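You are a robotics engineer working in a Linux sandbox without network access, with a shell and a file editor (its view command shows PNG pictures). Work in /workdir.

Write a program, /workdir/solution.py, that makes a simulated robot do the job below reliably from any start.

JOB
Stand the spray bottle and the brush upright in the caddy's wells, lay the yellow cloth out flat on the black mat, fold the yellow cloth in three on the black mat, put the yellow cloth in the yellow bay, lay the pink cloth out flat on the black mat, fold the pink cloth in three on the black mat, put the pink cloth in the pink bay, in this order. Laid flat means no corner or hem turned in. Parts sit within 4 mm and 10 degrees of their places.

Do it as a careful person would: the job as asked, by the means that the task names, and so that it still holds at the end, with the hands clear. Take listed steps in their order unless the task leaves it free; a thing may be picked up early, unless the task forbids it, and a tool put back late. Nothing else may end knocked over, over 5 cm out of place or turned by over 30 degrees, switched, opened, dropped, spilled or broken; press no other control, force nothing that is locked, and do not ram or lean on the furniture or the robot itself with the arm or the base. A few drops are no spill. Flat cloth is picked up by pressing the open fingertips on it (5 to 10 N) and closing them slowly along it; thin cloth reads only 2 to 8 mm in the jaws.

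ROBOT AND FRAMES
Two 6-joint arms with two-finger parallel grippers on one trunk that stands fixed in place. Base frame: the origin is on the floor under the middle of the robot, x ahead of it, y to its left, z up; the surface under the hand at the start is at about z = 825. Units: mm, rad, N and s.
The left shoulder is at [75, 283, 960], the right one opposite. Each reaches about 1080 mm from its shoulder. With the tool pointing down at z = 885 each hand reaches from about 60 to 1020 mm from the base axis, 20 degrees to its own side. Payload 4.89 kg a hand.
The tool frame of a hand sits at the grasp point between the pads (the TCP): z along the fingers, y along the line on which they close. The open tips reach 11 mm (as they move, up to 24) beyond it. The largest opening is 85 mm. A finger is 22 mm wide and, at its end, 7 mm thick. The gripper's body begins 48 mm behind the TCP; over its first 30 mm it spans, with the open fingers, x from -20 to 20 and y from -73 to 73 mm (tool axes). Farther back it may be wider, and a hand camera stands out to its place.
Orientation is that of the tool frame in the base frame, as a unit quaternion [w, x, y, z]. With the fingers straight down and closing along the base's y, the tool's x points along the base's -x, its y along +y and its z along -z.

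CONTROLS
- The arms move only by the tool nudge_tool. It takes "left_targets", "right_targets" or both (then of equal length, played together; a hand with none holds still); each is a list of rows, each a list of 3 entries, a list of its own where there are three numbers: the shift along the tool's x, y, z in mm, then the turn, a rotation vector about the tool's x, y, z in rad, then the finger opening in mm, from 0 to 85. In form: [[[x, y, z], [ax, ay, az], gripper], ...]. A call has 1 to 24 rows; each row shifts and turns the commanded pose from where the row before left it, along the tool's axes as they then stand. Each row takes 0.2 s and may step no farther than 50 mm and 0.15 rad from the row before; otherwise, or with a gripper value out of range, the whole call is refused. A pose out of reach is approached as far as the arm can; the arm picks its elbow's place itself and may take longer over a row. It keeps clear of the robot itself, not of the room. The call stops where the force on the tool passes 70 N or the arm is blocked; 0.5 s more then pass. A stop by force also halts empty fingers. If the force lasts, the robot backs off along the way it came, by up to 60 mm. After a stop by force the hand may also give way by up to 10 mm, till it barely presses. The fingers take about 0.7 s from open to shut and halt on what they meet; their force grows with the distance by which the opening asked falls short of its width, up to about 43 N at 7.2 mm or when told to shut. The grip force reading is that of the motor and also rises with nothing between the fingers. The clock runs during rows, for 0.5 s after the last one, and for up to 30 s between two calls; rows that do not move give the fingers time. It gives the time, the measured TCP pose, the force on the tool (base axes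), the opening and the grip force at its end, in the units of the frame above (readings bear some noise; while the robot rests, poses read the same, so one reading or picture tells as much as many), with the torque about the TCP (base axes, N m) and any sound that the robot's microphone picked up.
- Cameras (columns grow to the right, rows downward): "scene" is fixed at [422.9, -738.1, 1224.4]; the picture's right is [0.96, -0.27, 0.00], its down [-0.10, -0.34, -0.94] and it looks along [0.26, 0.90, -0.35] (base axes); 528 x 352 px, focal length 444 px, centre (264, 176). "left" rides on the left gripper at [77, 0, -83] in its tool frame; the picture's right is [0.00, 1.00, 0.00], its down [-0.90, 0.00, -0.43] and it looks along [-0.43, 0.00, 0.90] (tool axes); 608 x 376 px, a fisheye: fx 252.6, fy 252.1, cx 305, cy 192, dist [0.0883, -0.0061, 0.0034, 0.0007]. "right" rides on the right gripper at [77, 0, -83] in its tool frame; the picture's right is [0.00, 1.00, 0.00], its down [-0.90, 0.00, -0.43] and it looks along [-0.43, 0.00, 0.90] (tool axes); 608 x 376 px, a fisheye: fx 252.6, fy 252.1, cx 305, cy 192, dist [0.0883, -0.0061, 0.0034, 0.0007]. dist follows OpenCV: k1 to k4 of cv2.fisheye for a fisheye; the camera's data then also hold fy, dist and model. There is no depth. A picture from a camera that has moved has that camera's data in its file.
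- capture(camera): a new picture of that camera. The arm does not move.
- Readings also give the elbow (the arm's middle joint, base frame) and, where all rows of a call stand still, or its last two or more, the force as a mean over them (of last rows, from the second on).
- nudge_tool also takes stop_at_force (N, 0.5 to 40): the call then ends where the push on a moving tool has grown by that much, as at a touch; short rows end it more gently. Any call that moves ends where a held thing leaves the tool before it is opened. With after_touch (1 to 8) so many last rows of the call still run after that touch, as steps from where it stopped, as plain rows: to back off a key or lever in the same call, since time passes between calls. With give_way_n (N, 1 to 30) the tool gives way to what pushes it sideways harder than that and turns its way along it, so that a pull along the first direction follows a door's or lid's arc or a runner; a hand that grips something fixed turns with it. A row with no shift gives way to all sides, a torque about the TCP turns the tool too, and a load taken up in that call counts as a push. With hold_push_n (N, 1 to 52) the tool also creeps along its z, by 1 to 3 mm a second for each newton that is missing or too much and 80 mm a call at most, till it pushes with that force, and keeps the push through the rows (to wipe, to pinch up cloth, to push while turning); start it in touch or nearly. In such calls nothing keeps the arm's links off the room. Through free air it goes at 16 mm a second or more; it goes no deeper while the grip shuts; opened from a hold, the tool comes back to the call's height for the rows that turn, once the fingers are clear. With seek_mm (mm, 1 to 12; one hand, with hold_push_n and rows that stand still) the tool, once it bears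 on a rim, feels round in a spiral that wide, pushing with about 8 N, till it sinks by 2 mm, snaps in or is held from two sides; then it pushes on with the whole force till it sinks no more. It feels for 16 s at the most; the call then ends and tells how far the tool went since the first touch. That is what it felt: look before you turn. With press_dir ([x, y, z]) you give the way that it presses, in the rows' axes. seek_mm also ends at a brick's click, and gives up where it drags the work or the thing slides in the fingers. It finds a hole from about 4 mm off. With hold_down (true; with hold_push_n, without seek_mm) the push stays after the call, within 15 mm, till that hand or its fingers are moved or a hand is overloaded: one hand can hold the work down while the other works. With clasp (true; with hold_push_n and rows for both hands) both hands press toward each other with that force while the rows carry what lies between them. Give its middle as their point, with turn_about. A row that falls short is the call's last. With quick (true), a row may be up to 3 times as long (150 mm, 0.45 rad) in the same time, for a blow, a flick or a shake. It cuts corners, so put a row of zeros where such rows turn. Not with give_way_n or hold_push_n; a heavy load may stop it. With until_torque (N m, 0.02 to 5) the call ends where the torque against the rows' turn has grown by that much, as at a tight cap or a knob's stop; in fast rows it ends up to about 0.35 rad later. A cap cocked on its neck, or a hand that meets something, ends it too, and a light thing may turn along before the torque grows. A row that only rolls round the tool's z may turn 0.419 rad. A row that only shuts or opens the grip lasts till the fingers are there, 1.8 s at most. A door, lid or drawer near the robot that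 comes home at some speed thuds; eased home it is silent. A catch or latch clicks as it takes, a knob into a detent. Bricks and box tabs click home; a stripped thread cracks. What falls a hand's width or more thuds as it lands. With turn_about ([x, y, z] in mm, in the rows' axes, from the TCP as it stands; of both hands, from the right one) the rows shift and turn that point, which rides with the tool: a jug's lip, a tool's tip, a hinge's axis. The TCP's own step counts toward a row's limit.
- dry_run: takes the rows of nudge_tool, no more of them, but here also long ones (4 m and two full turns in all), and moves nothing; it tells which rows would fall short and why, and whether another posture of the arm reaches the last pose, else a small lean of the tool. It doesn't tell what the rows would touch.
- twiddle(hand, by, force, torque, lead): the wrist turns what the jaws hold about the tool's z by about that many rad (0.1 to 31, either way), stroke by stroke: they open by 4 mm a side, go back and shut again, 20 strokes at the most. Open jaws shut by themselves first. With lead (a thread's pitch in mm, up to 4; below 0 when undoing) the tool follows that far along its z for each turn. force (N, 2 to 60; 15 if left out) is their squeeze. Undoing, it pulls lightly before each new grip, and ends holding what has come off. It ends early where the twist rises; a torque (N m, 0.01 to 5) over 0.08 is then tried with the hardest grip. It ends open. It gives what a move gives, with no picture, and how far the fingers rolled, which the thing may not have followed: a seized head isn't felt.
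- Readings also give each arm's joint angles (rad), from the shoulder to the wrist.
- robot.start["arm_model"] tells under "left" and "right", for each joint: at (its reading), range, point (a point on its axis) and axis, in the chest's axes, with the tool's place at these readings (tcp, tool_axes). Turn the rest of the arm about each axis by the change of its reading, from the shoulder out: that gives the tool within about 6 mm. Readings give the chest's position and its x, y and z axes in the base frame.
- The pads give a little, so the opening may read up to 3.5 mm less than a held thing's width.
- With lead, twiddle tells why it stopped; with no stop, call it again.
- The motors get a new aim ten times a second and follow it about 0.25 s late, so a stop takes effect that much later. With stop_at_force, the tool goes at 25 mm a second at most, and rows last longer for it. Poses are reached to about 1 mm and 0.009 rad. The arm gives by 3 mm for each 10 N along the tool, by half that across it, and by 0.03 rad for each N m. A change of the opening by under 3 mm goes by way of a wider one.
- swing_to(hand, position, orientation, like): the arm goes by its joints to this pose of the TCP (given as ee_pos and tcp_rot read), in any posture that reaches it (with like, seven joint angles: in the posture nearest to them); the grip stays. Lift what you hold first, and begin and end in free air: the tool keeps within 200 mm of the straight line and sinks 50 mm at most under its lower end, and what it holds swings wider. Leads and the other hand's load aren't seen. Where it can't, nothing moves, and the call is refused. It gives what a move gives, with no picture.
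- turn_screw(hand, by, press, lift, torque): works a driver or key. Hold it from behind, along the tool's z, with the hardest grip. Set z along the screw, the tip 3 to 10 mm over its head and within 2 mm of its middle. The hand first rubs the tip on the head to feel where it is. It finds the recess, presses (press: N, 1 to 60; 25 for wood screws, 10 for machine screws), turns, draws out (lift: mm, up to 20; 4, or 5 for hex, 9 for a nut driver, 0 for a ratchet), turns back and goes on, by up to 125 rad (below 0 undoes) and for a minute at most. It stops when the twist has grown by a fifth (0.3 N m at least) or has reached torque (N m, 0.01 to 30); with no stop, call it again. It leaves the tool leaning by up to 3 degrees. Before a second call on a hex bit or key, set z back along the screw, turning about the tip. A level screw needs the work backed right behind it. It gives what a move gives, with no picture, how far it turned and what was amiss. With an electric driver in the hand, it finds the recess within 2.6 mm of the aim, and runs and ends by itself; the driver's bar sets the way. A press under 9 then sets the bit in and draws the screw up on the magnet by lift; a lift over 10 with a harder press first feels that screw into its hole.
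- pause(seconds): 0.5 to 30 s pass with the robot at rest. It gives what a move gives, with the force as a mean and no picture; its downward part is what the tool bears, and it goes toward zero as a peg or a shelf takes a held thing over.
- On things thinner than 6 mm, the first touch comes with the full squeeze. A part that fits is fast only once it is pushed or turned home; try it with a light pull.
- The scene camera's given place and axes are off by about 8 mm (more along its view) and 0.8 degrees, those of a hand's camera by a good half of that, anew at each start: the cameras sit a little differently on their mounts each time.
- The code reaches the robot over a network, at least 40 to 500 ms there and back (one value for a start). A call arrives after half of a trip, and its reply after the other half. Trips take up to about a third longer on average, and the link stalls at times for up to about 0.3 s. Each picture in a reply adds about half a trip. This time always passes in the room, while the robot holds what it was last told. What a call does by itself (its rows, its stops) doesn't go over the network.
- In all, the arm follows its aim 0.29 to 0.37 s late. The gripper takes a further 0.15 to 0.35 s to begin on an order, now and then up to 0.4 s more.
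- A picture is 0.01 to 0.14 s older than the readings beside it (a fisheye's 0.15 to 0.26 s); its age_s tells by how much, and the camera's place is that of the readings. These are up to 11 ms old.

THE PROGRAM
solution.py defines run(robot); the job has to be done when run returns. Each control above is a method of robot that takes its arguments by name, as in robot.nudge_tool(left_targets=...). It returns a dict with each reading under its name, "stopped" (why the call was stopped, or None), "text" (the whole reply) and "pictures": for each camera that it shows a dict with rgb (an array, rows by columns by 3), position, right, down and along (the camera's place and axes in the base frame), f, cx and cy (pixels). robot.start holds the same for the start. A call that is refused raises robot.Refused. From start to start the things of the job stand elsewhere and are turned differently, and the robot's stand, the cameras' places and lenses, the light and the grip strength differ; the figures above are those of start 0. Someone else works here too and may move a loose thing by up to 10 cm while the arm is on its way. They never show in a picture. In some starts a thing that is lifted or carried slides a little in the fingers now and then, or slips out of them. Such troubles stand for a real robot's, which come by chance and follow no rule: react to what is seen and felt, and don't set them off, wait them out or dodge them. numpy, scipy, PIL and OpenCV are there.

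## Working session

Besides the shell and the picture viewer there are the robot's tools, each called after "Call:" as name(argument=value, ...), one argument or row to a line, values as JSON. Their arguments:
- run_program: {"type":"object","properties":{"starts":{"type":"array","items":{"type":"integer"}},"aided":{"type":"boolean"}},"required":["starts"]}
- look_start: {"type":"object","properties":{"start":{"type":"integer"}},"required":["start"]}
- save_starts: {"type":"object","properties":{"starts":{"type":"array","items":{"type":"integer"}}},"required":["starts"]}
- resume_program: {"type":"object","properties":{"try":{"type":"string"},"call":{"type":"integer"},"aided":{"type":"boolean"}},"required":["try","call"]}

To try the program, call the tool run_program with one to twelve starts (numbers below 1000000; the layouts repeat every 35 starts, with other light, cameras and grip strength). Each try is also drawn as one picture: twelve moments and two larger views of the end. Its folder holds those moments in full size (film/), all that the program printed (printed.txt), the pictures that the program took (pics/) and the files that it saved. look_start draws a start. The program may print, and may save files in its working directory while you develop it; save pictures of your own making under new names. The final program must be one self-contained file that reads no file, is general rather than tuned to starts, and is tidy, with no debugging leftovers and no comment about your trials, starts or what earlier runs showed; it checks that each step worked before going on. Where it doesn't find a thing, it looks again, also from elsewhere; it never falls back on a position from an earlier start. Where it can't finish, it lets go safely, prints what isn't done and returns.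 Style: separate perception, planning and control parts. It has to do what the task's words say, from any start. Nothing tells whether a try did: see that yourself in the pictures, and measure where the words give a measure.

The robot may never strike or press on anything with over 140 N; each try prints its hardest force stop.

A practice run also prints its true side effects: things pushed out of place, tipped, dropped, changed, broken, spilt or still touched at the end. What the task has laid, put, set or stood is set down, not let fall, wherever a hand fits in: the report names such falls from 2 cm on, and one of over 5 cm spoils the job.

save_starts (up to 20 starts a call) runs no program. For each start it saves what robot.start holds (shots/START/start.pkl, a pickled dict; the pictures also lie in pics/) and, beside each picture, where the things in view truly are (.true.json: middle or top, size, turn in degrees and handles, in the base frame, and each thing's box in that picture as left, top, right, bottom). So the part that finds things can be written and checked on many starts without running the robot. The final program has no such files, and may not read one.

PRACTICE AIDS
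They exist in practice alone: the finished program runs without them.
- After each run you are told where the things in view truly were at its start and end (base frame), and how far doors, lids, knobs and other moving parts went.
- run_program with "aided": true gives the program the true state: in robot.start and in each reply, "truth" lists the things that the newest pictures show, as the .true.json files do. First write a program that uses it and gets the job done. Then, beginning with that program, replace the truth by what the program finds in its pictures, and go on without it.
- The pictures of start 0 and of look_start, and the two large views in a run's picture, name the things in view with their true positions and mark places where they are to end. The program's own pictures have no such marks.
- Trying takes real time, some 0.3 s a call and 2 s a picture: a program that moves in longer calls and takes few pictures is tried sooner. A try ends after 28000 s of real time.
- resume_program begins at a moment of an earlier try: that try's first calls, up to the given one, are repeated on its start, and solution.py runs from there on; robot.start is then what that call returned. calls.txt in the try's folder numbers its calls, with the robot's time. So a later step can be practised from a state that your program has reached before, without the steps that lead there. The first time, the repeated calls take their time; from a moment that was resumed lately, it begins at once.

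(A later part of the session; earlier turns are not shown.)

```bash
cd /workdir; ls; wc -l src/*.py dev/*.py; cat src/a_geometry.py src/e_arms.py
```

```text
__pycache__
dev
pics
runs
shots
solution.py
src
start0
    92 src/a_geometry.py
   168 src/b_camera.py
   138 src/d_cloth.py
    67 src/e_arms.py
    82 src/f_grips.py
   103 src/g_control.py
   193 src/h_skills.py
    37 dev/cam.py
    44 dev/dbg.py
    33 dev/e1.py
    17 dev/e2.py
    38 dev/e3.py
    51 dev/e4.py
    53 dev/e5.py
    19 dev/e6.py
    28 dev/e7.py
    51 dev/e8.py
   135 dev/e9.py
    48 dev/fake.py
    66 dev/lib0.py
    84 dev/lib1.py
    14 dev/load.py
    12 dev/mont.py
    16 dev/summ.py
     9 dev/summ2.py
    12 dev/t1.py
     4 dev/t2.py
    12 dev/t3.py
    37 dev/x1.py
    61 dev/x2.py
    31 dev/x3.py
   124 dev/x4.py
  1879 total
from collections import namedtuple

import cv2
import numpy as np
from scipy.ndimage import gaussian_filter1d, map_coordinates
from scipy.optimize import least_squares
from scipy.spatial.transform import Rotation

# ----------------------------------------------------------------------------
# Known sizes (mm) and shared geometry
# ----------------------------------------------------------------------------

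LEFT, RIGHT = HANDS = ("left", "right")
TABLE_Z = 825.0
MAT_SIDE, MAT_THICKNESS = 306.0, 2.0
TIP = 24.0                      # nearly shut fingertips reach this far beyond the TCP
OPEN = 85.0
UP = np.array([0.0, 0.0, 1.0])

deg = np.radians
UPRIGHT = np.zeros(2)

# A hand's place, the heading that its camera looks toward, its opening and the lean of its
# fingers (a level vector: the way they point, as long as the angle). None: as before.
Pose = namedtuple("Pose", "p yaw grip lean", defaults=(None,) * 4)


class Failed(Exception):
    """A step that could not be done."""


def unit(v):
    v = np.asarray(v, float)
    return v / max(np.linalg.norm(v), 1e-9)


def norm(v):
    return np.linalg.norm(v, axis=-1)


def cross2(a, b):
    return a[..., 0] * b[..., 1] - a[..., 1] * b[..., 0]


def perp(v):
    return np.array([-v[1], v[0]])


def heading(v):
    return np.arctan2(v[1], v[0])


def direction(angle):
    return np.array([np.cos(angle), np.sin(angle)])


def wrap(angle, around=0.0, period=2 * np.pi):
    return around + (angle - around + period / 2) % period - period / 2


def spin(angle):
    return Rotation.from_euler("z", angle).as_matrix()


def tool_axes(pose):
    tilt = Rotation.from_rotvec([pose.lean[1], -pose.lean[0], 0.0]).as_matrix()
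    return tilt @ spin(pose.yaw) @ np.diag([-1.0, 1.0, -1.0])


def yaw_and_lean(axes):
    lean = unit(axes[:2, 2]) * np.arccos(np.clip(-axes[2, 2], -1, 1))
    level = Rotation.from_rotvec([lean[1], -lean[0], 0.0]).as_matrix().T @ axes
    return heading(-level[:, 0]), lean


def blend(a, b, t):
    return Pose(*(x + (y - x) * t for x, y in zip(a, b)))


class Frame:
    """A level frame: u and v lie along a surface, h is the height over it."""

    def __init__(self, origin, yaw):
        self.origin, self.yaw, self.axes = np.array(origin, float), yaw, spin(yaw)

    def world(self, uv, h=0.0):
        uv = np.asarray(uv, float)[..., :2]
        local = np.concatenate([uv, np.broadcast_to(h, uv.shape[:-1])[..., None]], -1)
        return self.origin + local @ self.axes.T

    def local(self, p):
        return (np.asarray(p, float) - self.origin) @ self.axes


# ----------------------------------------------------------------------------
# Planning: what the arms can reach
# ----------------------------------------------------------------------------

SHOULDER = {LEFT: np.array([60.0, 420.0, 960.0]), RIGHT: np.array([60.0, -420.0, 960.0])}
SIDE = {LEFT: 1.0, RIGHT: -1.0}
ARM_LENGTH, WRIST_OFFSET, WRIST_LINK, HAND_LENGTH = 788.0, 127.0, 100.0, 242.0
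ROLL_RANGE = deg(160)


def arm_heading(hand, p):
    """Heading of the arm's plane with the hand at p: the middle of the wrist's roll."""
    out = (p - SHOULDER[hand])[:2]
    return heading(out) + SIDE[hand] * np.arcsin(min(WRIST_OFFSET / norm(out), 1))


def outward(hand, p):
    return unit((p - SHOULDER[hand])[:2])


def wrist(hand, p, lean):
    """Where the wrist's two outer joints meet, and the forearm's end."""
    along = tool_axes(Pose(p, 0.0, OPEN, lean))[:, 2]
    last = p - HAND_LENGTH * along
    across = np.cross(UP, np.r_[direction(arm_heading(hand, last)), 0.0])
    middle = last - WRIST_LINK * unit(np.cross(along, across))
    return middle, middle + SIDE[hand] * WRIST_OFFSET * across


def reaches(hand, p, lean=UPRIGHT):
    return norm(wrist(hand, p, lean)[1] - SHOULDER[hand]) <= ARM_LENGTH


def lean_to_reach(hand, p, toward=None):
    """The least lean, outward or along a given way, that brings p within reach."""
    toward = outward(hand, p) if toward is None else toward
    for angle in deg(np.arange(0, 56, 2.0)):
        if reaches(hand, p, angle * toward):
            break
    return angle * toward


def in_roll_range(hand, p, yaw):
    return abs(yaw - arm_heading(hand, p)) <= ROLL_RANGE


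def tip_reach(opening):
    return np.interp(opening, [0, 20, 40, 60, 85], [TIP, 24.2, 22.8, 19.0, 11.0])


def hand_balls(hand, pose):
    """Balls that enclose a hand with its camera and wrist: centres and radii."""
    half = pose.grip / 2
    fingers = ((half + 4, 10, 13), (half + 10, -15, 16), (half / 2 + 30, -40, 20), (half / 4 + 42, -68, 21))
    balls = np.array([(0, s * y, z, r) for s in (-1, 1) for y, z, r in fingers]
                     + [(0, 0, -100, 42), (0, 0, -150, 44), (0, 0, -200, 44), (0, 0, -250, 48),
                        (84, 0, -92, 30), (60, 0, -125, 28), (-52, 0, -150, 26)], float)
    middle, forearm = wrist(hand, pose.p, pose.lean)
    links = [middle, (middle + forearm) / 2, forearm]
    return np.r_[pose.p + balls[:, :3] @ tool_axes(pose).T, links], np.r_[balls[:, 3], 55, 55, 58]


def gap_between(left, right):
    (a, ra), (b, rb) = hand_balls(LEFT, left), hand_balls(RIGHT, right)
    return (norm(a[:, None] - b) - ra[:, None] - rb).min()
```

```bash
cd /workdir; cat src/f_grips.py src/g_control.py src/h_skills.py
```

```text
# ----------------------------------------------------------------------------
# Planning: where and how to pinch cloth (places and directions in the mat's frame)
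# ----------------------------------------------------------------------------

U, V = np.eye(2)
CLOTH_SIDE = 246.0
PINCH_OPENING, PINCH_INSET = 40.0, 28.0
SURE = 0.6                      # trust from which a tip counts as a cut corner
LEAST_GAP = 12.0

# A pinch: the TCP's place, the way from the outer finger to the inner one, and the hand's yaw.
Pinch = namedtuple("Pinch", "at inward yaw trust")

# A lane to lay cloth in: the way it is drawn, the left hand's side, and where the drawing starts.
Lane = namedtuple("Lane", "drag left start")
LANES = {1: Lane(V, -U, -165.0), -1: Lane(-U, V, -150.0)}


def pinch_options(mat, hand, corner, inset=PINCH_INSET):
    """The pinches of a corner that close along its bisector and that the wrist can roll to."""
    at = corner.at + inset * corner.inward
    yaws = mat.yaw + heading(corner.inward) + np.pi * (np.arange(-3, 3) + 0.5)
    return [Pinch(at, corner.inward, yaw, corner.trust) for yaw in yaws if in_roll_range(hand, mat.world(at), yaw)]


def pinch_pose(mat, pinch, h=TIP, grip=PINCH_OPENING):
    return Pose(mat.world(pinch.at, h), pinch.yaw, grip, UPRIGHT)


def turn_for(pinch, to_partner, swing, partner_side, drag):
    """How far a hand turns so that its corner lies square once the hem has swung and is drawn along."""
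    ridge = perp(pinch.inward) * np.sign(perp(pinch.inward) @ to_partner)
    return wrap(heading(partner_side + drag) - heading(ridge), swing)


def plan_pair(mat, options, left_side, drag, route):
    """Chooses a pinch for each hand and its turn, for a hem that ends with the left hand on left_side.

    route holds places that the hem's middle passes. Returns (pinches, turns), or None.
    """
    best = (LEAST_GAP, None)
    for left in options[LEFT]:
        for right in options[RIGHT]:
            pinches, hem = {LEFT: left, RIGHT: right}, left.at - right.at
            swing = wrap(heading(left_side) - heading(hem))
            turns = {h: turn_for(pinches[h], -SIDE[h] * hem, swing, -SIDE[h] * left_side, drag) for h in HANDS}
            half = min(norm(hem), CLOTH_SIDE - 60) / 2
            if not all(in_roll_range(h, mat.world(middle + SIDE[h] * half * left_side), pinches[h].yaw + turns[h])
                       for h in HANDS for middle in route):
                continue
            gaps = [gap_between(pinch_pose(mat, left), pinch_pose(mat, right))]
            for t in (0.0, 0.33, 0.67, 1.0):
                gaps.append(gap_between(*(Pose(mat.world(SIDE[h] * half * left_side), pinches[h].yaw + swing * (1 - t)
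                                               + turns[h] * t, 0.0, UPRIGHT) for h in HANDS)))
            rolled = sum(abs(pinches[h].yaw - arm_heading(h, mat.world(pinches[h].at))) for h in HANDS)
            merit = min(min(gaps), 50.0) - rolled
            if merit > best[0]:
                best = (merit, (pinches, turns))
    return best[1]


def plan_lay(mat, options):
    """The lane that keeps the cloth's upper face up, with pinches and turns; None if the hands don't fit."""
    if not (options[LEFT] and options[RIGHT]):
        return None
    left, right = options[LEFT][0], options[RIGHT][0]
    hem = left.at - right.at
    if abs(wrap(mat.yaw + heading(hem) - np.pi / 2)) > deg(95):
        return None
    if not all(reaches(h, mat.world(options[h][0].at, 110.0)) for h in HANDS):
        return None
    body = (0.1 + left.trust) * left.inward + (0.1 + right.trust) * right.inward
    lane = LANES[1 if cross2(hem, body) > 0 else -1]
    plan = plan_pair(mat, options, lane.left, lane.drag, [lane.start * lane.drag, 110 * lane.drag])
    return plan and (lane, *plan)


def pair_merit(a, b, distance):
    """How likely two tips are to be the ends of one hem."""
    return (0.12 + a) * (0.12 + b) * np.interp(distance, [150, 190, 262, 290], [0, 1, 1, 0])


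# ----------------------------------------------------------------------------
# Control: the two hands
# ----------------------------------------------------------------------------

MAX_ROWS, ROW_TURN = 24, 0.145
GIVE = 0.3                      # mm that the arm yields along the tool for each newton


class Hands:
    """Moves the hands to poses in the base frame and keeps the latest readings."""

    def __init__(self, robot):
        self.robot, self.reading = robot, robot.start
        self.aim = {h: self._measured(h, min(self.width(h), OPEN)) for h in HANDS}
        self.mount_error = {h: np.zeros(6) for h in HANDS}

    def pos(self, hand):
        return np.array(self.reading[hand + "_ee_pos"], float)

    def axes(self, hand):
        w, x, y, z = self.reading[hand + "_tcp_rot"]
        return Rotation.from_quat([x, y, z, w]).as_matrix()

    def width(self, hand):
        return float(self.reading[hand + "_gripper_width"])

    def force(self, hand):
        return np.array(self.reading[hand + "_ft_force"], float)

    def look(self, hand):
        picture = self.robot.capture(camera=hand)["pictures"][hand]
        return View(picture, hand, self.width(hand), self.mount_error[hand])

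    def move(self, goals, step=45.0, rest=0, **options):
        """Takes each hand through its poses, both in step. False if the move ended early."""
        return self.play(self.paths(goals, step, rest), **options)

    def paths(self, goals, step=45.0, rest=0):
        goals = {h: [g] if isinstance(g, Pose) else list(g) for h, g in goals.items()}
        at = {h: self.aim[h] for h in goals}
        paths = {h: [] for h in goals}
        for leg in range(max(len(g) for g in goals.values())):
            to = {h: Pose(*(old if new is None else new for old, new in zip(at[h], g[min(leg, len(g) - 1)])))
                  for h, g in goals.items()}
            rows = int(np.ceil(max(self._rows_needed(at[h], to[h], step) for h in goals)))
            for h in goals:
                paths[h] += [blend(at[h], to[h], k / rows)._replace(grip=to[h].grip) for k in range(1, rows + 1)]
            at = to
        return {h: path + path[-1:] * rest for h, path in paths.items()}

    def least_gap(self, paths):
        """How near the hands come to each other on these paths."""
        rows = len(next(iter(paths.values())))
        return min(gap_between(*(paths[h][k] if h in paths else self.aim[h] for h in HANDS)) for k in range(rows))

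    @staticmethod
    def _rows_needed(a, b, step):
        return max(norm(b.p - a.p) / step, np.hypot(b.yaw - a.yaw, norm(b.lean - a.lean)) / ROW_TURN, 1)

    def play(self, paths, **options):
        DEBUG_gap(self, paths)
        for first in range(0, len(next(iter(paths.values()))), MAX_ROWS):
            part = {h: path[first:first + MAX_ROWS] for h, path in paths.items()}
            rows = {h + "_targets": self._rows(h, path) for h, path in part.items()}
            self.reading = self.robot.nudge_tool(**rows, **options)
            arrived = [self._follow(h, path, options) for h, path in part.items()]
            if self.reading["stopped"] or not all(arrived):
                DEBUG_stop(self, part, arrived)
                return False
        return True

    def _rows(self, hand, path):
        rows, last = [], self.aim[hand]
        for pose in path:
            back = tool_axes(last).T
            turn = Rotation.from_matrix(back @ tool_axes(pose)).as_rotvec()
            rows.append([(back @ (pose.p - last.p)).tolist(), turn.tolist(), float(np.clip(pose.grip, 0, OPEN))])
            last = pose
        return rows

    def _measured(self, hand, grip):
        yaw, lean = yaw_and_lean(self.axes(hand))
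        return Pose(self.pos(hand), wrap(yaw, arm_heading(hand, self.pos(hand))), grip, lean)

    def _follow(self, hand, path, options):
        """Keeps the aim in step with the robot's commanded pose. False if the hand fell short."""
        end = path[-1]
        here = self._measured(hand, end.grip)
        askew = Rotation.from_matrix(tool_axes(end).T @ self.axes(hand)).magnitude()
        pressed = "hold_push_n" in options
        arrived = (norm(end.p - here.p) < 15.0 or pressed) and askew < 0.06
        DEBUG_follow(self, hand, path, here, askew, options)
        if self.reading["stopped"] or not arrived:
            self.aim[hand] = end._replace(p=here.p) if askew < 0.02 else here
        elif pressed:
            self.aim[hand] = end._replace(p=here.p - GIVE * self.force(hand)[2] * UP)
        elif norm(self.force(hand)) < 4.0 and norm(end.p - here.p) > 1.5:
            self.aim[hand] = end._replace(p=here.p)
        else:
            self.aim[hand] = end
        return arrived


# ----------------------------------------------------------------------------
# Control: getting about over the table
# ----------------------------------------------------------------------------

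CLEAR = 165.0                   # height at which the fingers pass over everything on the table
PARKED = {LEFT: ((-170.0, 380.0), deg(-45)), RIGHT: ((150.0, -330.0), deg(45))}


class Bench:
    """The hands at work over the mat."""

    def __init__(self, hands, mat):
        self.hands, self.mat = hands, mat

    def where(self, hand):
        return self.mat.local(self.hands.aim[hand].p)

    def along(self, uv):
        """A direction on the mat, in the base frame."""
        return self.mat.axes[:, :2] @ uv

    def parked(self, hand):
        at, yaw = PARKED[hand]
        return Pose(self.mat.world(at, 240.0), yaw, OPEN, UPRIGHT)

    def _over(self, hand, goal):
        """Up, across and down to a pose."""
        here, there = self.where(hand), self.mat.local(goal.p)
        if norm(there - here) < 2 and abs(goal.yaw - self.hands.aim[hand].yaw) < 0.01:
            return [goal]
        return [Pose(self.mat.world(here, max(here[2], CLEAR))),
                goal._replace(p=self.mat.world(there, max(there[2], CLEAR))), goal]

    def travel(self, goals):
        """Takes empty hands to their poses: together, or one by one where they would meet."""
        for order in ([list(goals)], [[h] for h in goals], [[h] for h in reversed(goals)]):
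            if self._stays_clear(order, goals):
                for group in order:
                    self.hands.move({h: self._over(h, goals[h]) for h in group})
                return
        if len(goals) == 1:
            raise Failed("the other hand is in the way")
        for hand in HANDS:
            self.hands.move({hand: self._over(hand, self.parked(hand))})
        for hand in HANDS:
            self.travel({hand: goals[hand]})

    def _stays_clear(self, order, goals):
        hands, start = self.hands, dict(self.hands.aim)
        least = min(LEAST_GAP, gap_between(start[LEFT], start[RIGHT]) - 1)
        clear = True
        for group in order:
            paths = hands.paths({h: self._over(h, goals[h]) for h in group})
            clear = clear and hands.least_gap(paths) >= least
            hands.aim.update({h: path[-1] for h, path in paths.items()})
        hands.aim = start
        return clear


# ----------------------------------------------------------------------------
# Control: handling cloth
# ----------------------------------------------------------------------------

PINCH_PUSH, STROKE_PUSH = 7.0, 3.0
LEAST_CLOTH = 1.0               # opening below which the jaws are empty


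class ClothHands(Bench):
    """Pinches, lays and smooths cloth. held has the pinch of each hand that holds some."""

    def __init__(self, hands, mat):
        super().__init__(hands, mat)
        self.held = {}

    def inward(self, hand):
        """The way from the outer finger to the inner one, as the hand now stands."""
        pinch = self.held[hand]
        return direction(heading(pinch.inward) + self.hands.aim[hand].yaw - pinch.yaw)

    def holding(self):
        return all(self.hands.width(h) > LEAST_CLOTH for h in self.held)

    def _work_jaws(self, openings, shifts, push):
        """Goes through openings while pressing down; each hand shifts by so much per mm of opening."""
        paths = {}
        for hand, shift in shifts.items():
            start = self.hands.aim[hand]
            paths[hand] = [start] * 3
            for k, opening in enumerate(openings):
                creep = 0.03 * (k % 2)          # rows that move keep to their time
                offset = self.along(shift) * (opening - start.grip) + creep * self.along(U)
                lower = tip_reach(start.grip) - tip_reach(opening)
                paths[hand].append(start._replace(p=start.p + offset - lower * UP, grip=opening))
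        self.hands.play(paths, hold_push_n=push)

    def pinch(self, pinches, opening=PINCH_OPENING, floor=0.0):
        """Presses open fingertips on the cloth and draws the outer one in. True if all hold it."""
        self.travel({h: pinch_pose(self.mat, p, floor + 70.0, opening) for h, p in pinches.items()})
        self.hands.move({h: pinch_pose(self.mat, p, floor + tip_reach(opening) + 3, opening)
                         for h, p in pinches.items()}, step=20.0)
        self._work_jaws(np.r_[np.linspace(opening, 0, 9)[1:], 0, 0, 0],
                        {h: -p.inward / 2 for h, p in pinches.items()}, PINCH_PUSH)
        self.held.update(pinches)
        self.hands.move({h: Pose(self.mat.world(self.where(h), floor + TIP + 14)) for h in pinches}, step=10.0)
        say(self.hands, ' pinched', *pinches)
        return self.holding()

    def let_go(self, hands=None):
        """Lowers what the hands hold, opens them and lifts them off."""
        hands = list(self.held) if hands is None else hands
        if not hands:
            return
        self.hands.move({h: Pose(self.mat.world(self.where(h), min(self.where(h)[2], TIP + 18))) for h in hands})
        self.hands.move({h: Pose(grip=50.0) for h in hands})
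        self._lift_off(hands)

    def _lift_off(self, hands):
        self.hands.move({h: Pose(self.hands.aim[h].p + 50 * UP) for h in hands}, step=25.0)
        for hand in hands:
            self.held.pop(hand, None)
            DEBUG_snap(self.hands, hand, 'off')

    def undo_pinch(self, hands):
        """Sets a pinched corner down with its tip outward and draws the pleat out flat."""
        if not hands:
            return
        legs = ((-6.0, TIP + 13), (8.0, TIP + 3))
        self.hands.move({h: [Pose(self.mat.world(self.where(h)[:2] + d * self.inward(h), z)) for d, z in legs]
                         for h in hands}, step=8.0)
        self.stroke({h: -8.0 * self.inward(h) for h in hands})
        self._work_jaws(np.r_[np.linspace(0, 60, 11)[1:], 60], {h: -self.inward(h) / 2 for h in hands}, STROKE_PUSH)
        self._lift_off(hands)

    def sweep_open(self, hands, floor=0.0):
        """Lets go of a corner that was turned over and brushes its tip on, away from the cloth."""
        if not hands:
            return
        self.hands.move({h: Pose(self.mat.world(self.where(h), floor + TIP + 5)) for h in hands}, step=8.0)
        self.hands.move({h: Pose(grip=30.0) for h in hands})
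        self.hands.move({h: Pose(self.hands.aim[h].p + 55 * self.along(self.inward(h))) for h in hands}, step=8.0)
        self._lift_off(hands)

    def stroke(self, shifts, push=STROKE_PUSH):
        """Slides fingertips that nearly touch along the surface while they press on it."""
        paths = self.hands.paths({h: Pose(self.hands.aim[h].p + self.along(s)) for h, s in shifts.items()}, step=6.0)
        self.hands.play({h: [self.hands.aim[h]] * 3 + path for h, path in paths.items()}, hold_push_n=push)

    def trail_out(self, turn):
        """Lets the cloth hang from the left hand and draws it out along the table."""
        world, start = self.mat.world, self.where(LEFT)
        yaw = self.hands.aim[LEFT].yaw + turn
        self.hands.move({LEFT: [Pose(world(start, 90.0)), Pose(world(0.6 * start, 250.0), lean=UPRIGHT),
                                Pose(world((10, -50), 385.0), yaw), Pose(world((20, -125), 385.0))]})
        self.hands.move({LEFT: [Pose(world(at, h)) for at, h in (((20, -125), 350.0), ((10, -10), 295.0),
                                                                 ((-10, 205), 70.0), ((-10, 235), 45.0))]}, step=35.0)
        say(self.hands, ' trailed', LEFT)
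        return self.holding()

    def lay_out(self, lane, turns):
        """Lifts the cloth with both hands, draws its hem taut and lays it down along the lane."""
        world = self.mat.world
        start = {h: self.where(h)[:2] for h in HANDS}
        yaws = {h: self.hands.aim[h].yaw for h in HANDS}
        middle, hem = (start[LEFT] + start[RIGHT]) / 2, start[LEFT] - start[RIGHT]
        swing = wrap(heading(lane.left) - heading(hem))
        goals = {h: [] for h in HANDS}
        for t, height in ((0.15, 110.0), (0.4, 200.0), (0.7, 270.0), (1.0, 285.0)):
            centre = middle * (1 - t) + 0.7 * lane.start * lane.drag * t
            half = direction(heading(hem) + swing * t) * norm(hem) / 2
            for h in HANDS:
                goals[h].append(Pose(world(centre + SIDE[h] * half, height), yaws[h] + turns[h] * t))
        if not (self.hands.move(goals) and self.holding()):
            return False

        def hem_at(span, along, height):
            return {h: Pose(world(SIDE[h] * span / 2 * lane.left + along * lane.drag, height)) for h in HANDS}

        self.hands.move(hem_at(CLOTH_SIDE + 20, 0.7 * lane.start, 285.0), step=3.0, stop_at_force=1.5)
        span = norm(self.hands.pos(LEFT) - self.hands.pos(RIGHT)) - 8
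        say(self.hands, ' taut %.0f' % span, LEFT, RIGHT)
        if not self.holding():
            return False
        stages = [hem_at(span, *stage) for stage in ((lane.start, 262.0), (lane.start + 65, 228.0), (70.0, 62.0), (98.0, 42.0))]
        return self.hands.move({h: [stage[h] for stage in stages] for h in HANDS}, step=30.0) and self.holding()

    def set_down(self, drag):
        """Releases cloth that was drawn along, each hand in the way that suits what it holds."""
        sure = [h for h, pinch in self.held.items() if pinch.trust >= 0.35]
        self.undo_pinch([h for h in sure if self.inward(h) @ drag < 0])
        self.sweep_open([h for h in sure if h in self.held])
        self.let_go()
```

```bash
cd /workdir; cat dev/e9.py dev/x3.py dev/dbg.py dev/fake.py dev/build.sh
```

```text
class Job:
    def __init__(self, H, M, colour, robot):
        self.H, self.M, self.colour, self.robot = H, M, colour, robot
        self.C = ClothHands(H, M); self.rng = np.random.default_rng(int(robot.start['pictures']['left']['rgb'].sum()))
    def survey(self, centre=(0, 0)):
        C, c = self.C, np.array(centre, float)
        goals = {RIGHT: Pose(self.M.world(c + [0, 45], 255), deg(45), OPEN, UPRIGHT)}
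        if LEFT not in C.held: goals[LEFT] = C.parked(LEFT)
        C.travel(goals)
        o = find_cloth(self.H.look(RIGHT), self.M, self.colour, free, c)
        log('view', _n[0], 'area %.0f' % o.area, [(int(k.at[0]), int(k.at[1]), int(100 * k.trust)) for k in o.corners if k.trust > 0.1])
        return o
    def one_hand(self, c):
        C, M = self.C, self.M
        turn = wrap(heading(-V) - heading(c.inward))
        opts = [(p, t) for p in pinch_options(M, LEFT, c) for t in turn + np.pi * np.arange(-2, 3) if all(in_roll_range(LEFT, M.world((0, v)), p.yaw + t) for v in (-130, 235))]
        p, t = min(opts, key=lambda o: abs(o[0].yaw + 0.4) + abs(o[1]) + 10 * (abs(wrap(o[1] - turn)) > 1))
        log('ONE', c.at, round(c.trust, 2))
        C.travel({RIGHT: C.parked(RIGHT)})
        if not (C.pinch({LEFT: p}) and C.trail_out(t)): C.let_go(); return
        o = self.survey((0, -20))
        held = Pinch(C.where(LEFT)[:2], C.inward(LEFT), self.H.aim[LEFT].yaw, p.trust)
        tip = held.at - 35 * held.inward
        length = norm(o.points - tip).max(); log('  length', round(length))
        for k in sorted(o.corners, key=lambda k: -pair_merit(p.trust, k.trust, norm(k.at - tip))):
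            if pair_merit(p.trust, k.trust, norm(k.at - tip)) < 0.25: break
            plan = plan_lay(M, {LEFT: [held], RIGHT: pinch_options(M, RIGHT, k)})
            if plan:
                log('SECOND', k.at, round(k.trust, 2), plan[0].drag)
                if C.pinch({RIGHT: plan[1][RIGHT]}):
                    C.lay_out(plan[0], plan[2]); C.set_down(plan[0].drag); return
                C.let_go([RIGHT]); break
        C.set_down(V)
    def best_pair(self, o):
        pairs = [(pair_merit(a.trust, b.trust, norm(a.at - b.at)) * self.rng.uniform(0.9, 1.1), a, b) for a in o.corners for b in o.corners if a is not b]
        for m, a, b in sorted(pairs, key=lambda p: -p[0]):
            if m < 0.12: break
            plan = plan_lay(self.M, {LEFT: pinch_options(self.M, LEFT, a), RIGHT: pinch_options(self.M, RIGHT, b)})
            if plan:
                log('PAIR', round(m, 2), a.at, b.at, plan[0].drag); return plan
    def fix(self, box, s, op):
        C, M, H = self.C, self.M, self.H
        hand = LEFT if s[1] > 0 else RIGHT; other = RIGHT if hand == LEFT else LEFT
        d, miss, K = box.inward(s), box.missing(s), box.corner(s)
        yaw = lambda h: wrap(M.yaw + heading(d) + np.pi / 2, arm_heading(h, M.world(K)), np.pi)
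        pose = lambda h, t, z, g=0: Pose(M.world(K + t * d, z), yaw(h), g, UPRIGHT)
        log('FIX', s, op, round(miss))
        C.travel({hand: pose(hand, miss + 10, 75, 85), other: pose(other, 300, 75)}); DEBUG_snap(H, hand, 'pre%d' % miss)
        if op == 'tip':      # press just inside the rim, draw out
            H.move({hand: [pose(hand, miss + 8, 60), pose(hand, miss + 8, TIP + 4)], other: [Pose(), pose(other, 300, TIP + 3)]}, step=20)
            C.stroke({hand: -d * (miss + 12), other: 0 * d})
        elif op == 'iron':
            H.move({hand: [pose(hand, 2 * miss + 15, 60), pose(hand, 2 * miss + 15, TIP + 4)], other: [Pose(), pose(other, 300, TIP + 3)]}, step=20)
            C.stroke({hand: -d * (2 * miss + 20), other: 0 * d})
        elif op == 'brush':
            H.move({hand: [pose(hand, 2 * miss + 20, 60), pose(hand, 2 * miss + 20, TIP + 3)], other: [Pose(), pose(other, 300, TIP)]}, step=20)
            H.move({hand: pose(hand, -10, TIP + 3)}, step=8)
        elif op == 'drag':   # other hand draws the sheet away while this one rests on the rim
            H.move({hand: [pose(hand, miss + 12, 60), pose(hand, miss + 12, TIP + 5)]}, step=20)
            H.move({other: pose(other, 300, 140)})
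            C.stroke({hand: d * 30})
        H.move({hand: Pose(H.aim[hand].p + 40 * UP), other: Pose(H.aim[other].p + 40 * UP)})
        H.move({hand: pose(hand, miss + 10, 75, 85)}); DEBUG_snap(H, hand, op)
    def fold(self, side, line, style):
        """side: -1 or 1 along a; line: distance of the fold from that hem"""
        C, M, H = self.C, self.M, self.H
        box = Box(self.survey()); a, b = box.axes; drag = -side * a
        log('FOLD', side, style, box.centre, box.size, round(np.degrees(box.angle), 1))
        if style == 'diag':
            cs = {h: Corner(box.corner((side, SIDE[h])) + max(box.missing((side, SIDE[h])), 0) * box.inward((side, SIDE[h])), box.inward((side, SIDE[h])), 1.0) for h in HANDS}
            plan = plan_pair(M, {h: pinch_options(M, h, cs[h], 20) for h in HANDS}, b, drag, [box.centre])
            pinches, turns = plan
        else:
            cs = {h: Corner(box.corner((side, SIDE[h])) - SIDE[h] * 18 * b, drag, 1.0) for h in HANDS}
            pinches = {h: min(pinch_options(M, h, cs[h], 16), key=lambda p: abs(wrap(p.yaw - M.yaw - heading(-SIDE[h] * b)))) for h in HANDS}; turns = {h: 0.0 for h in HANDS}
        if not C.pinch(pinches, 40 if style == 'diag' else 32): C.let_go(); return False
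        at = {h: C.where(h)[:2] for h in HANDS}; y0 = {h: H.aim[h].yaw for h in HANDS}
        hinge = box.point((side * (box.size[0] / 2 - line), 0))
        r = {h: (hinge - at[h]) @ drag for h in HANDS}
        arc = lambda h, t: Pose(M.world(at[h] + drag * (r[h] * (1 - np.cos(t)) - 6 * (t / np.pi)), TIP + 6 + 0.8 * r[h] * np.sin(t)), y0[h] + turns[h] * t / np.pi)
        H.move({h: [arc(h, t) for t in np.linspace(0, np.pi, 9)[1:]] for h in HANDS}, step=15); say(H, ' flipped', LEFT, RIGHT)
        for h in HANDS: DEBUG_snap(H, h, 'flip')
        for h in HANDS: C.held[h] = C.held[h]
        C.sweep_open(list(HANDS), 2 if side < 0 else 4)
        return True
    def carry(self, bay):
        C, M, H = self.C, self.M, self.H
        box = Box(self.survey()); a, b = box.axes
        log('CARRY', box.centre, box.size, round(np.degrees(box.angle), 1))
        pinches = {h: min(pinch_options(M, h, Corner(box.point((0, SIDE[h] * box.size[1] / 2)), -SIDE[h] * b, 1.0), 24), key=lambda p: abs(p.yaw - M.yaw)) for h in HANDS}
        if not C.pinch(pinches): C.let_go(); return False
        half = norm(C.where(LEFT) - C.where(RIGHT)) / 2
        H.move({h: [Pose(M.world(C.where(h), 110)), Pose(M.world(bay + SIDE[h] * half * V + 10 * V, 110), M.yaw)] for h in HANDS}, step=25); say(H, ' over', LEFT, RIGHT)
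        self.robot.capture(camera='scene')
        for h in HANDS: DEBUG_snap(H, h, 'carry')
        H.move({h: Pose(M.world(C.where(h), 45)) for h in HANDS}, step=15)
        self.M.origin[2] += 2
        C.undo_pinch([LEFT]); H.move({LEFT: Pose(H.aim[LEFT].p + 100 * UP + 80 * C.along(V))})
        H.move({RIGHT: Pose(M.world(C.where(RIGHT)[:2] - 8 * V, 43))}, step=10)
        C.let_go([RIGHT])
        self.M.origin[2] -= 2
        C.travel({LEFT: C.parked(LEFT), RIGHT: Pose(M.world(bay + [0, 0], 200), deg(-45), OPEN, UPRIGHT)})
        cv2.imwrite('bay.jpg', H.look(RIGHT).rgb[..., ::-1])

def run(robot):
    H = Hands(robot)
    M = calibrate(H, robot); W = M.world
    J = Job(H, M, 'yellow', robot); C = J.C; k = variant(robot)
    C.travel({LEFT: Pose(W((-20, 280), 160), deg(-45), OPEN, UPRIGHT), RIGHT: C.parked(RIGHT)})
    o = find_cloth(H.look(LEFT), M, 'yellow', free, (0, 290), 150, 5)
    J.one_hand(min(o.corners, key=lambda c: c.at[0]))
    for rep in range(4):
        o = J.survey()
        if o.hidden.any(): o = J.survey((0, np.clip(o.centre[1], 0, 80)))
        box = Box(o)
        if o.area > 53000 and box.size.min() > 225: break
        plan = J.best_pair(o)
        if plan:
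            if C.pinch(plan[1]): C.lay_out(plan[0], plan[2]); C.set_down(plan[0].drag)
            else: C.let_go()
        else: J.one_hand(max(o.corners, key=lambda c: c.trust + norm(c.at - o.centre) / 400))
    else: return
    ops = ['tip', 'iron', 'brush', 'drag']; n = k
    for rep in range(4):
        log('BOX', box.centre, box.size, round(np.degrees(box.angle), 1), [round(box.missing(s)) for s in BOX_CORNERS], round(box.misfit(), 1))
        s = max(BOX_CORNERS, key=box.missing)
        if box.missing(s) < 5: break
        J.fix(box, s, 'tip' if rep == 0 and box.missing(s) < 15 else ops[n % 4]); n += 1
        box = Box(J.survey())
    log(truth(robot.capture(camera='scene'), 'yellow cloth'))
    style = ('diag', 'straight')[k % 2]
    for side in (-1, 1):
        J.fold(side, 82, style) or J.fold(side, 82, style)
    J.carry(np.array([242.0, 52.6]))
    log(truth(robot.capture(camera='scene'), 'yellow cloth')); say(H, 'end')
def yaw_for(M, axis, pref):
    return wrap(M.yaw + heading(axis) - np.pi / 2, pref, np.pi)
free = lambda u, v: (u > -175) & ((u < 178) | (v > 200))
def calibrate(H, robot):
    views = [View(robot.start['pictures'][h], h, OPEN) for h in HANDS]
    M = find_mat(views)
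    W = M.world
    H.move({LEFT: Pose(W((-40, 60), 230), deg(45)), RIGHT: Pose(W((150, -330), 230), deg(-30))}); views.append(H.look(LEFT))
    H.move({LEFT: Pose(W((0, -50), 130), deg(-120))}); views.append(H.look(LEFT))
    H.move({LEFT: Pose(W((-100, 300), 230), deg(-45)), RIGHT: Pose(W((60, 0), 230))}); views.append(H.look(RIGHT))
    H.move({RIGHT: Pose(W((-50, 0), 130), deg(120))}); views.append(H.look(RIGHT))
    M, H.mount_error, sc = fit_mounts(views, M)
    log("CAL", M.origin.round(2).tolist(), ",", round(float(np.degrees(M.yaw)), 3), ",", [H.mount_error[h].round(5).tolist() for h in HANDS], "#", sc); say(H, "cal")
    return M
def tip_at(w): return np.interp(w, [0, 20, 40, 60, 85], [24, 24.2, 22.8, 19, 11])
def pinch(H, M, goals, w=40, n=8, push=8, pics=True):
    W = M.world
    H.move({h: [Pose(W(p, TIP + 50), y, w), Pose(W(p, tip_at(w) + 1))] for h, (p, y) in goals.items()}); say(H, ' down', *goals)
    for h in goals:
        if pics: H.look(h)
        a = H.aim[h]
        H.play({h: [a] * 3 + [a._replace(grip=g, p=a.p + [0.03 * (k % 2), 0, 0]) for k, g in enumerate(np.r_[np.linspace(w, 0, n + 1)[1:], 0, 0, 0], 1)]}, hold_push_n=push); say(H, ' closed', h)
        if pics: H.look(h)
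def resumed(robot, origin, yaw, mounts, grips=None):
    r = robot.start
    if 'left_ee_pos' not in r: r = robot.pause(seconds=0.5)
    class R: start = r
    H = Hands(R); H.robot = robot
    H.mount_error = {h: np.array(m) for h, m in zip(HANDS, mounts)}
    for h, g in (grips or {}).items(): H.aim[h] = H.aim[h]._replace(grip=g)
    return H, Frame(origin, deg(yaw))

import time, json, os
T0 = time.time()
def truth(r, name):
    for t in r.get('truth') or []:
        if t['name'] == name: return t
def log(*a):
    with open('log.txt', 'a') as f: print(*a, file=f)
def say(H, tag, *hs):
    r = H.reading
    log(tag, 't', r['t'], *[f"{h[0]} {r[h + '_ee_pos']} F{r[h + '_ft_force']} w{r[h + '_gripper_width']}" for h in hs], 'wall %.0f' % (time.time() - T0))
def load_view(f, hand=None, opening=85, mount=np.zeros(6)):
    p = json.load(open(f[:-4] + '.json')); p['rgb'] = cv2.imread(f)[..., ::-1].copy()
    return View(p, hand or ('left' if 'left' in f else 'right'), opening, mount)
np.set_printoptions(precision=2, suppress=True, linewidth=160)
_n = [0]
def DEBUG_outline(rgb, grid, o, tag=''):
    img = np.ascontiguousarray(rgb[..., ::-1]); step = grid[0, 1, 0] - grid[0, 0, 0]
    px = lambda p: (int((p[0] - grid[0, 0, 0]) / step), int((grid[0, 0, 1] - p[1]) / step))
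    for p in o.points[::6]: cv2.circle(img, px(p), 1, (255, 255, 0))
    for p in o.points[o.hidden]: cv2.circle(img, px(p), 1, (255, 0, 255))
    for k in o.corners:
        cv2.line(img, px(k.at - 3 * k.inward), px(k.at - 14 * k.inward), (0, 0, 255), 2)
        cv2.putText(img, '%d' % (100 * k.trust), px(k.at - 22 * k.inward), 0, 1.1, (0, 200, 0), 3)
    cv2.putText(img, 'A=%d' % (o.area / 100), (5, img.shape[0] - 10), 0, 1.2, (0, 0, 255), 2)
    _n[0] += 1
    cv2.imwrite('top_%02d%s.jpg' % (_n[0], tag), img)

def DEBUG_stop(H, part, arrived):
    st = H.reading['stopped']
    if st and 'as much as was asked' in st: return
    log('  !! SHORT', st, *[(h, p[-1].p.round(), round(float(np.degrees(p[-1].yaw))), H.pos(h), round(float(np.degrees(H.aim[h].yaw)))) for h, p in part.items()], H.reading['text'].split('chest axes')[-1][50:])
def variant(robot):
    x = round(float(robot.start['pictures']['left']['position'][0]))
    return {517: 0, 485: 1, 482: 2, 483: 2, 305: 3, 545: 4, 477: 5}.get(x, 0)
def DEBUG_follow(H, hand, path, here, askew, options):
    with open('follow.txt', 'a') as f:
        print(H.reading['t'], hand, 'err', (here.p - path[-1].p).round(1), 'askew %.3f' % askew, 'laststep %.0f' % (norm(path[-1].p - path[-2].p) if len(path) > 1 else -1), 'F', H.force(hand), options, bool(H.reading['stopped']), file=f)
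def DEBUG_gap(H, paths):
    g = H.least_gap(paths)
    if g < 10: log('  !! GAP', round(g), 't', H.reading['t'])
_s = [0]
def DEBUG_snap(H, hand, tag):
    _s[0] += 1; cv2.imwrite('s%02d_%s_%s.jpg' % (_s[0], hand[0], tag), H.look(hand).rgb[40:310, 155:455, ::-1])
"""Runs solution.py against a kinematic stand-in, with pictures redrawn from a flat drawing, to catch plain bugs."""
import sys, pickle, os, glob
exec(open('/workdir/solution.py').read())
class Fake:
    class Refused(Exception): pass
    def __init__(s, start, states):
        s.start = pickle.load(open('/workdir/shots/%d/start.pkl' % start, 'rb')); s.r = {k: v for k, v in s.start.items() if k != 'pictures'}
        s.p = {h: np.array(s.r[h + '_ee_pos'], float) for h in HANDS}; s.R = {h: Rotation.from_quat([0, 1, 0, 0]).as_matrix() for h in HANDS}
        s.r['stopped'] = None; s.r['text'] = ''; s.calls = 0; s.states = states; s.M = Frame([541, 42, 827], deg(-45))
    def nudge_tool(s, **k):
        s.calls += 1; n = None
        for h in HANDS:
            rows = k.get(h + '_targets')
            if not rows: continue
            assert len(rows) <= 24 and n in (None, len(rows)); n = len(rows)
            for d, t, g in rows:
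                assert norm(d) <= 50 and norm(t) <= 0.15 and 0 <= g <= 85, (d, t, g)
                s.p[h] = s.p[h] + s.R[h] @ d; s.R[h] = s.R[h] @ Rotation.from_rotvec(t).as_matrix()
                y, l = yaw_and_lean(s.R[h])
                if norm(wrist(h, s.p[h], l)[1] - SHOULDER[h]) > 800: log('  !! REACH', h, s.M.local(s.p[h]).round(), round(norm(wrist(h, s.p[h], l)[1] - SHOULDER[h])))
                if k.get('stop_at_force') and len([1 for x in HANDS if k.get(x + '_targets')]) == 2 and norm(s.p[LEFT] - s.p[RIGHT]) > 200: break
            x, y, z, w = Rotation.from_matrix(s.R[h]).as_quat()
            s.r[h + '_ee_pos'] = s.p[h].round(1).tolist(); s.r[h + '_tcp_rot'] = [w, x, y, z]; s.r[h + '_gripper_width'] = max(g, 2.5)
        s.r['t'] += 0.2 * n + 0.5
        return dict(s.r)
    def pause(s, seconds): return dict(s.r)
    def capture(s, camera):
        if camera == 'scene': return {'pictures': {}}
        h = camera; pic = dict(s.start['pictures'][h]); R = s.R[h]
        pic.update(position=s.p[h] + R @ [77, 0, -83], right=R @ [0, 1, 0], down=R @ unit([-0.9, 0, -0.43]), along=R @ unit([-0.43, 0, 0.9]))
        v = View(pic, h, 85); px = np.stack(np.meshgrid(np.arange(608), np.arange(376)), -1)
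        q = s.M.local(v.on_plane(px, 827))[..., :2]; img = np.full((376, 608, 3), 200, np.uint8); img[(np.abs(q) < 153).all(-1)] = 55
        poly = np.array(s.states(s), float); top = np.zeros((2000, 2000), np.uint8); cv2.fillPoly(top, [np.int32(poly * 2 + 1000)], 1)
        i = np.clip(q * 2 + 1000, 0, 1999).astype(int); img[top[i[..., 1], i[..., 0]] > 0] = (190, 150, 30)
        pic['rgb'] = cv2.GaussianBlur(img, (0, 0), 0.7); return {'pictures': {h: pic}}
def states(s):
    t = open('log.txt').read() if os.path.exists('log.txt') else ''
    if t.count(' flipped') == 2: return [(-41, -123), (41, -123), (41, 123), (-41, 123)]
    if t.count(' flipped') == 1: return [(-41, -123), (123, -123), (123, 123), (-41, 123)]
    if 'taut' in t: return [(-123, -123), (100, -123), (123, -100), (123, 123), (-123, 123)]
    if 'trailed' in t: return [(-10, 260), (-110, 40), (-40, 10), (20, -80), (90, -10), (60, 100)]
    return [(-103, 268), (-50, 235), (50, 235), (70, 330), (-75, 320)]
if __name__ == '__main__':
    os.makedirs('/tmp/f', exist_ok=True); os.chdir('/tmp/f'); os.system('rm -f *')
    def calibrate(H, robot): return Frame([541, 42, 827], deg(-45))
    f = Fake(int(sys.argv[1]), states)
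    if len(sys.argv) > 2: variant = lambda r: int(sys.argv[2])
    run(f); print('calls', f.calls, 't', f.r['t'])
#!/bin/bash
# build.sh files... : experiment build
cd /workdir; cat "$@" > solution.py; python3 -m py_compile solution.py && date
```

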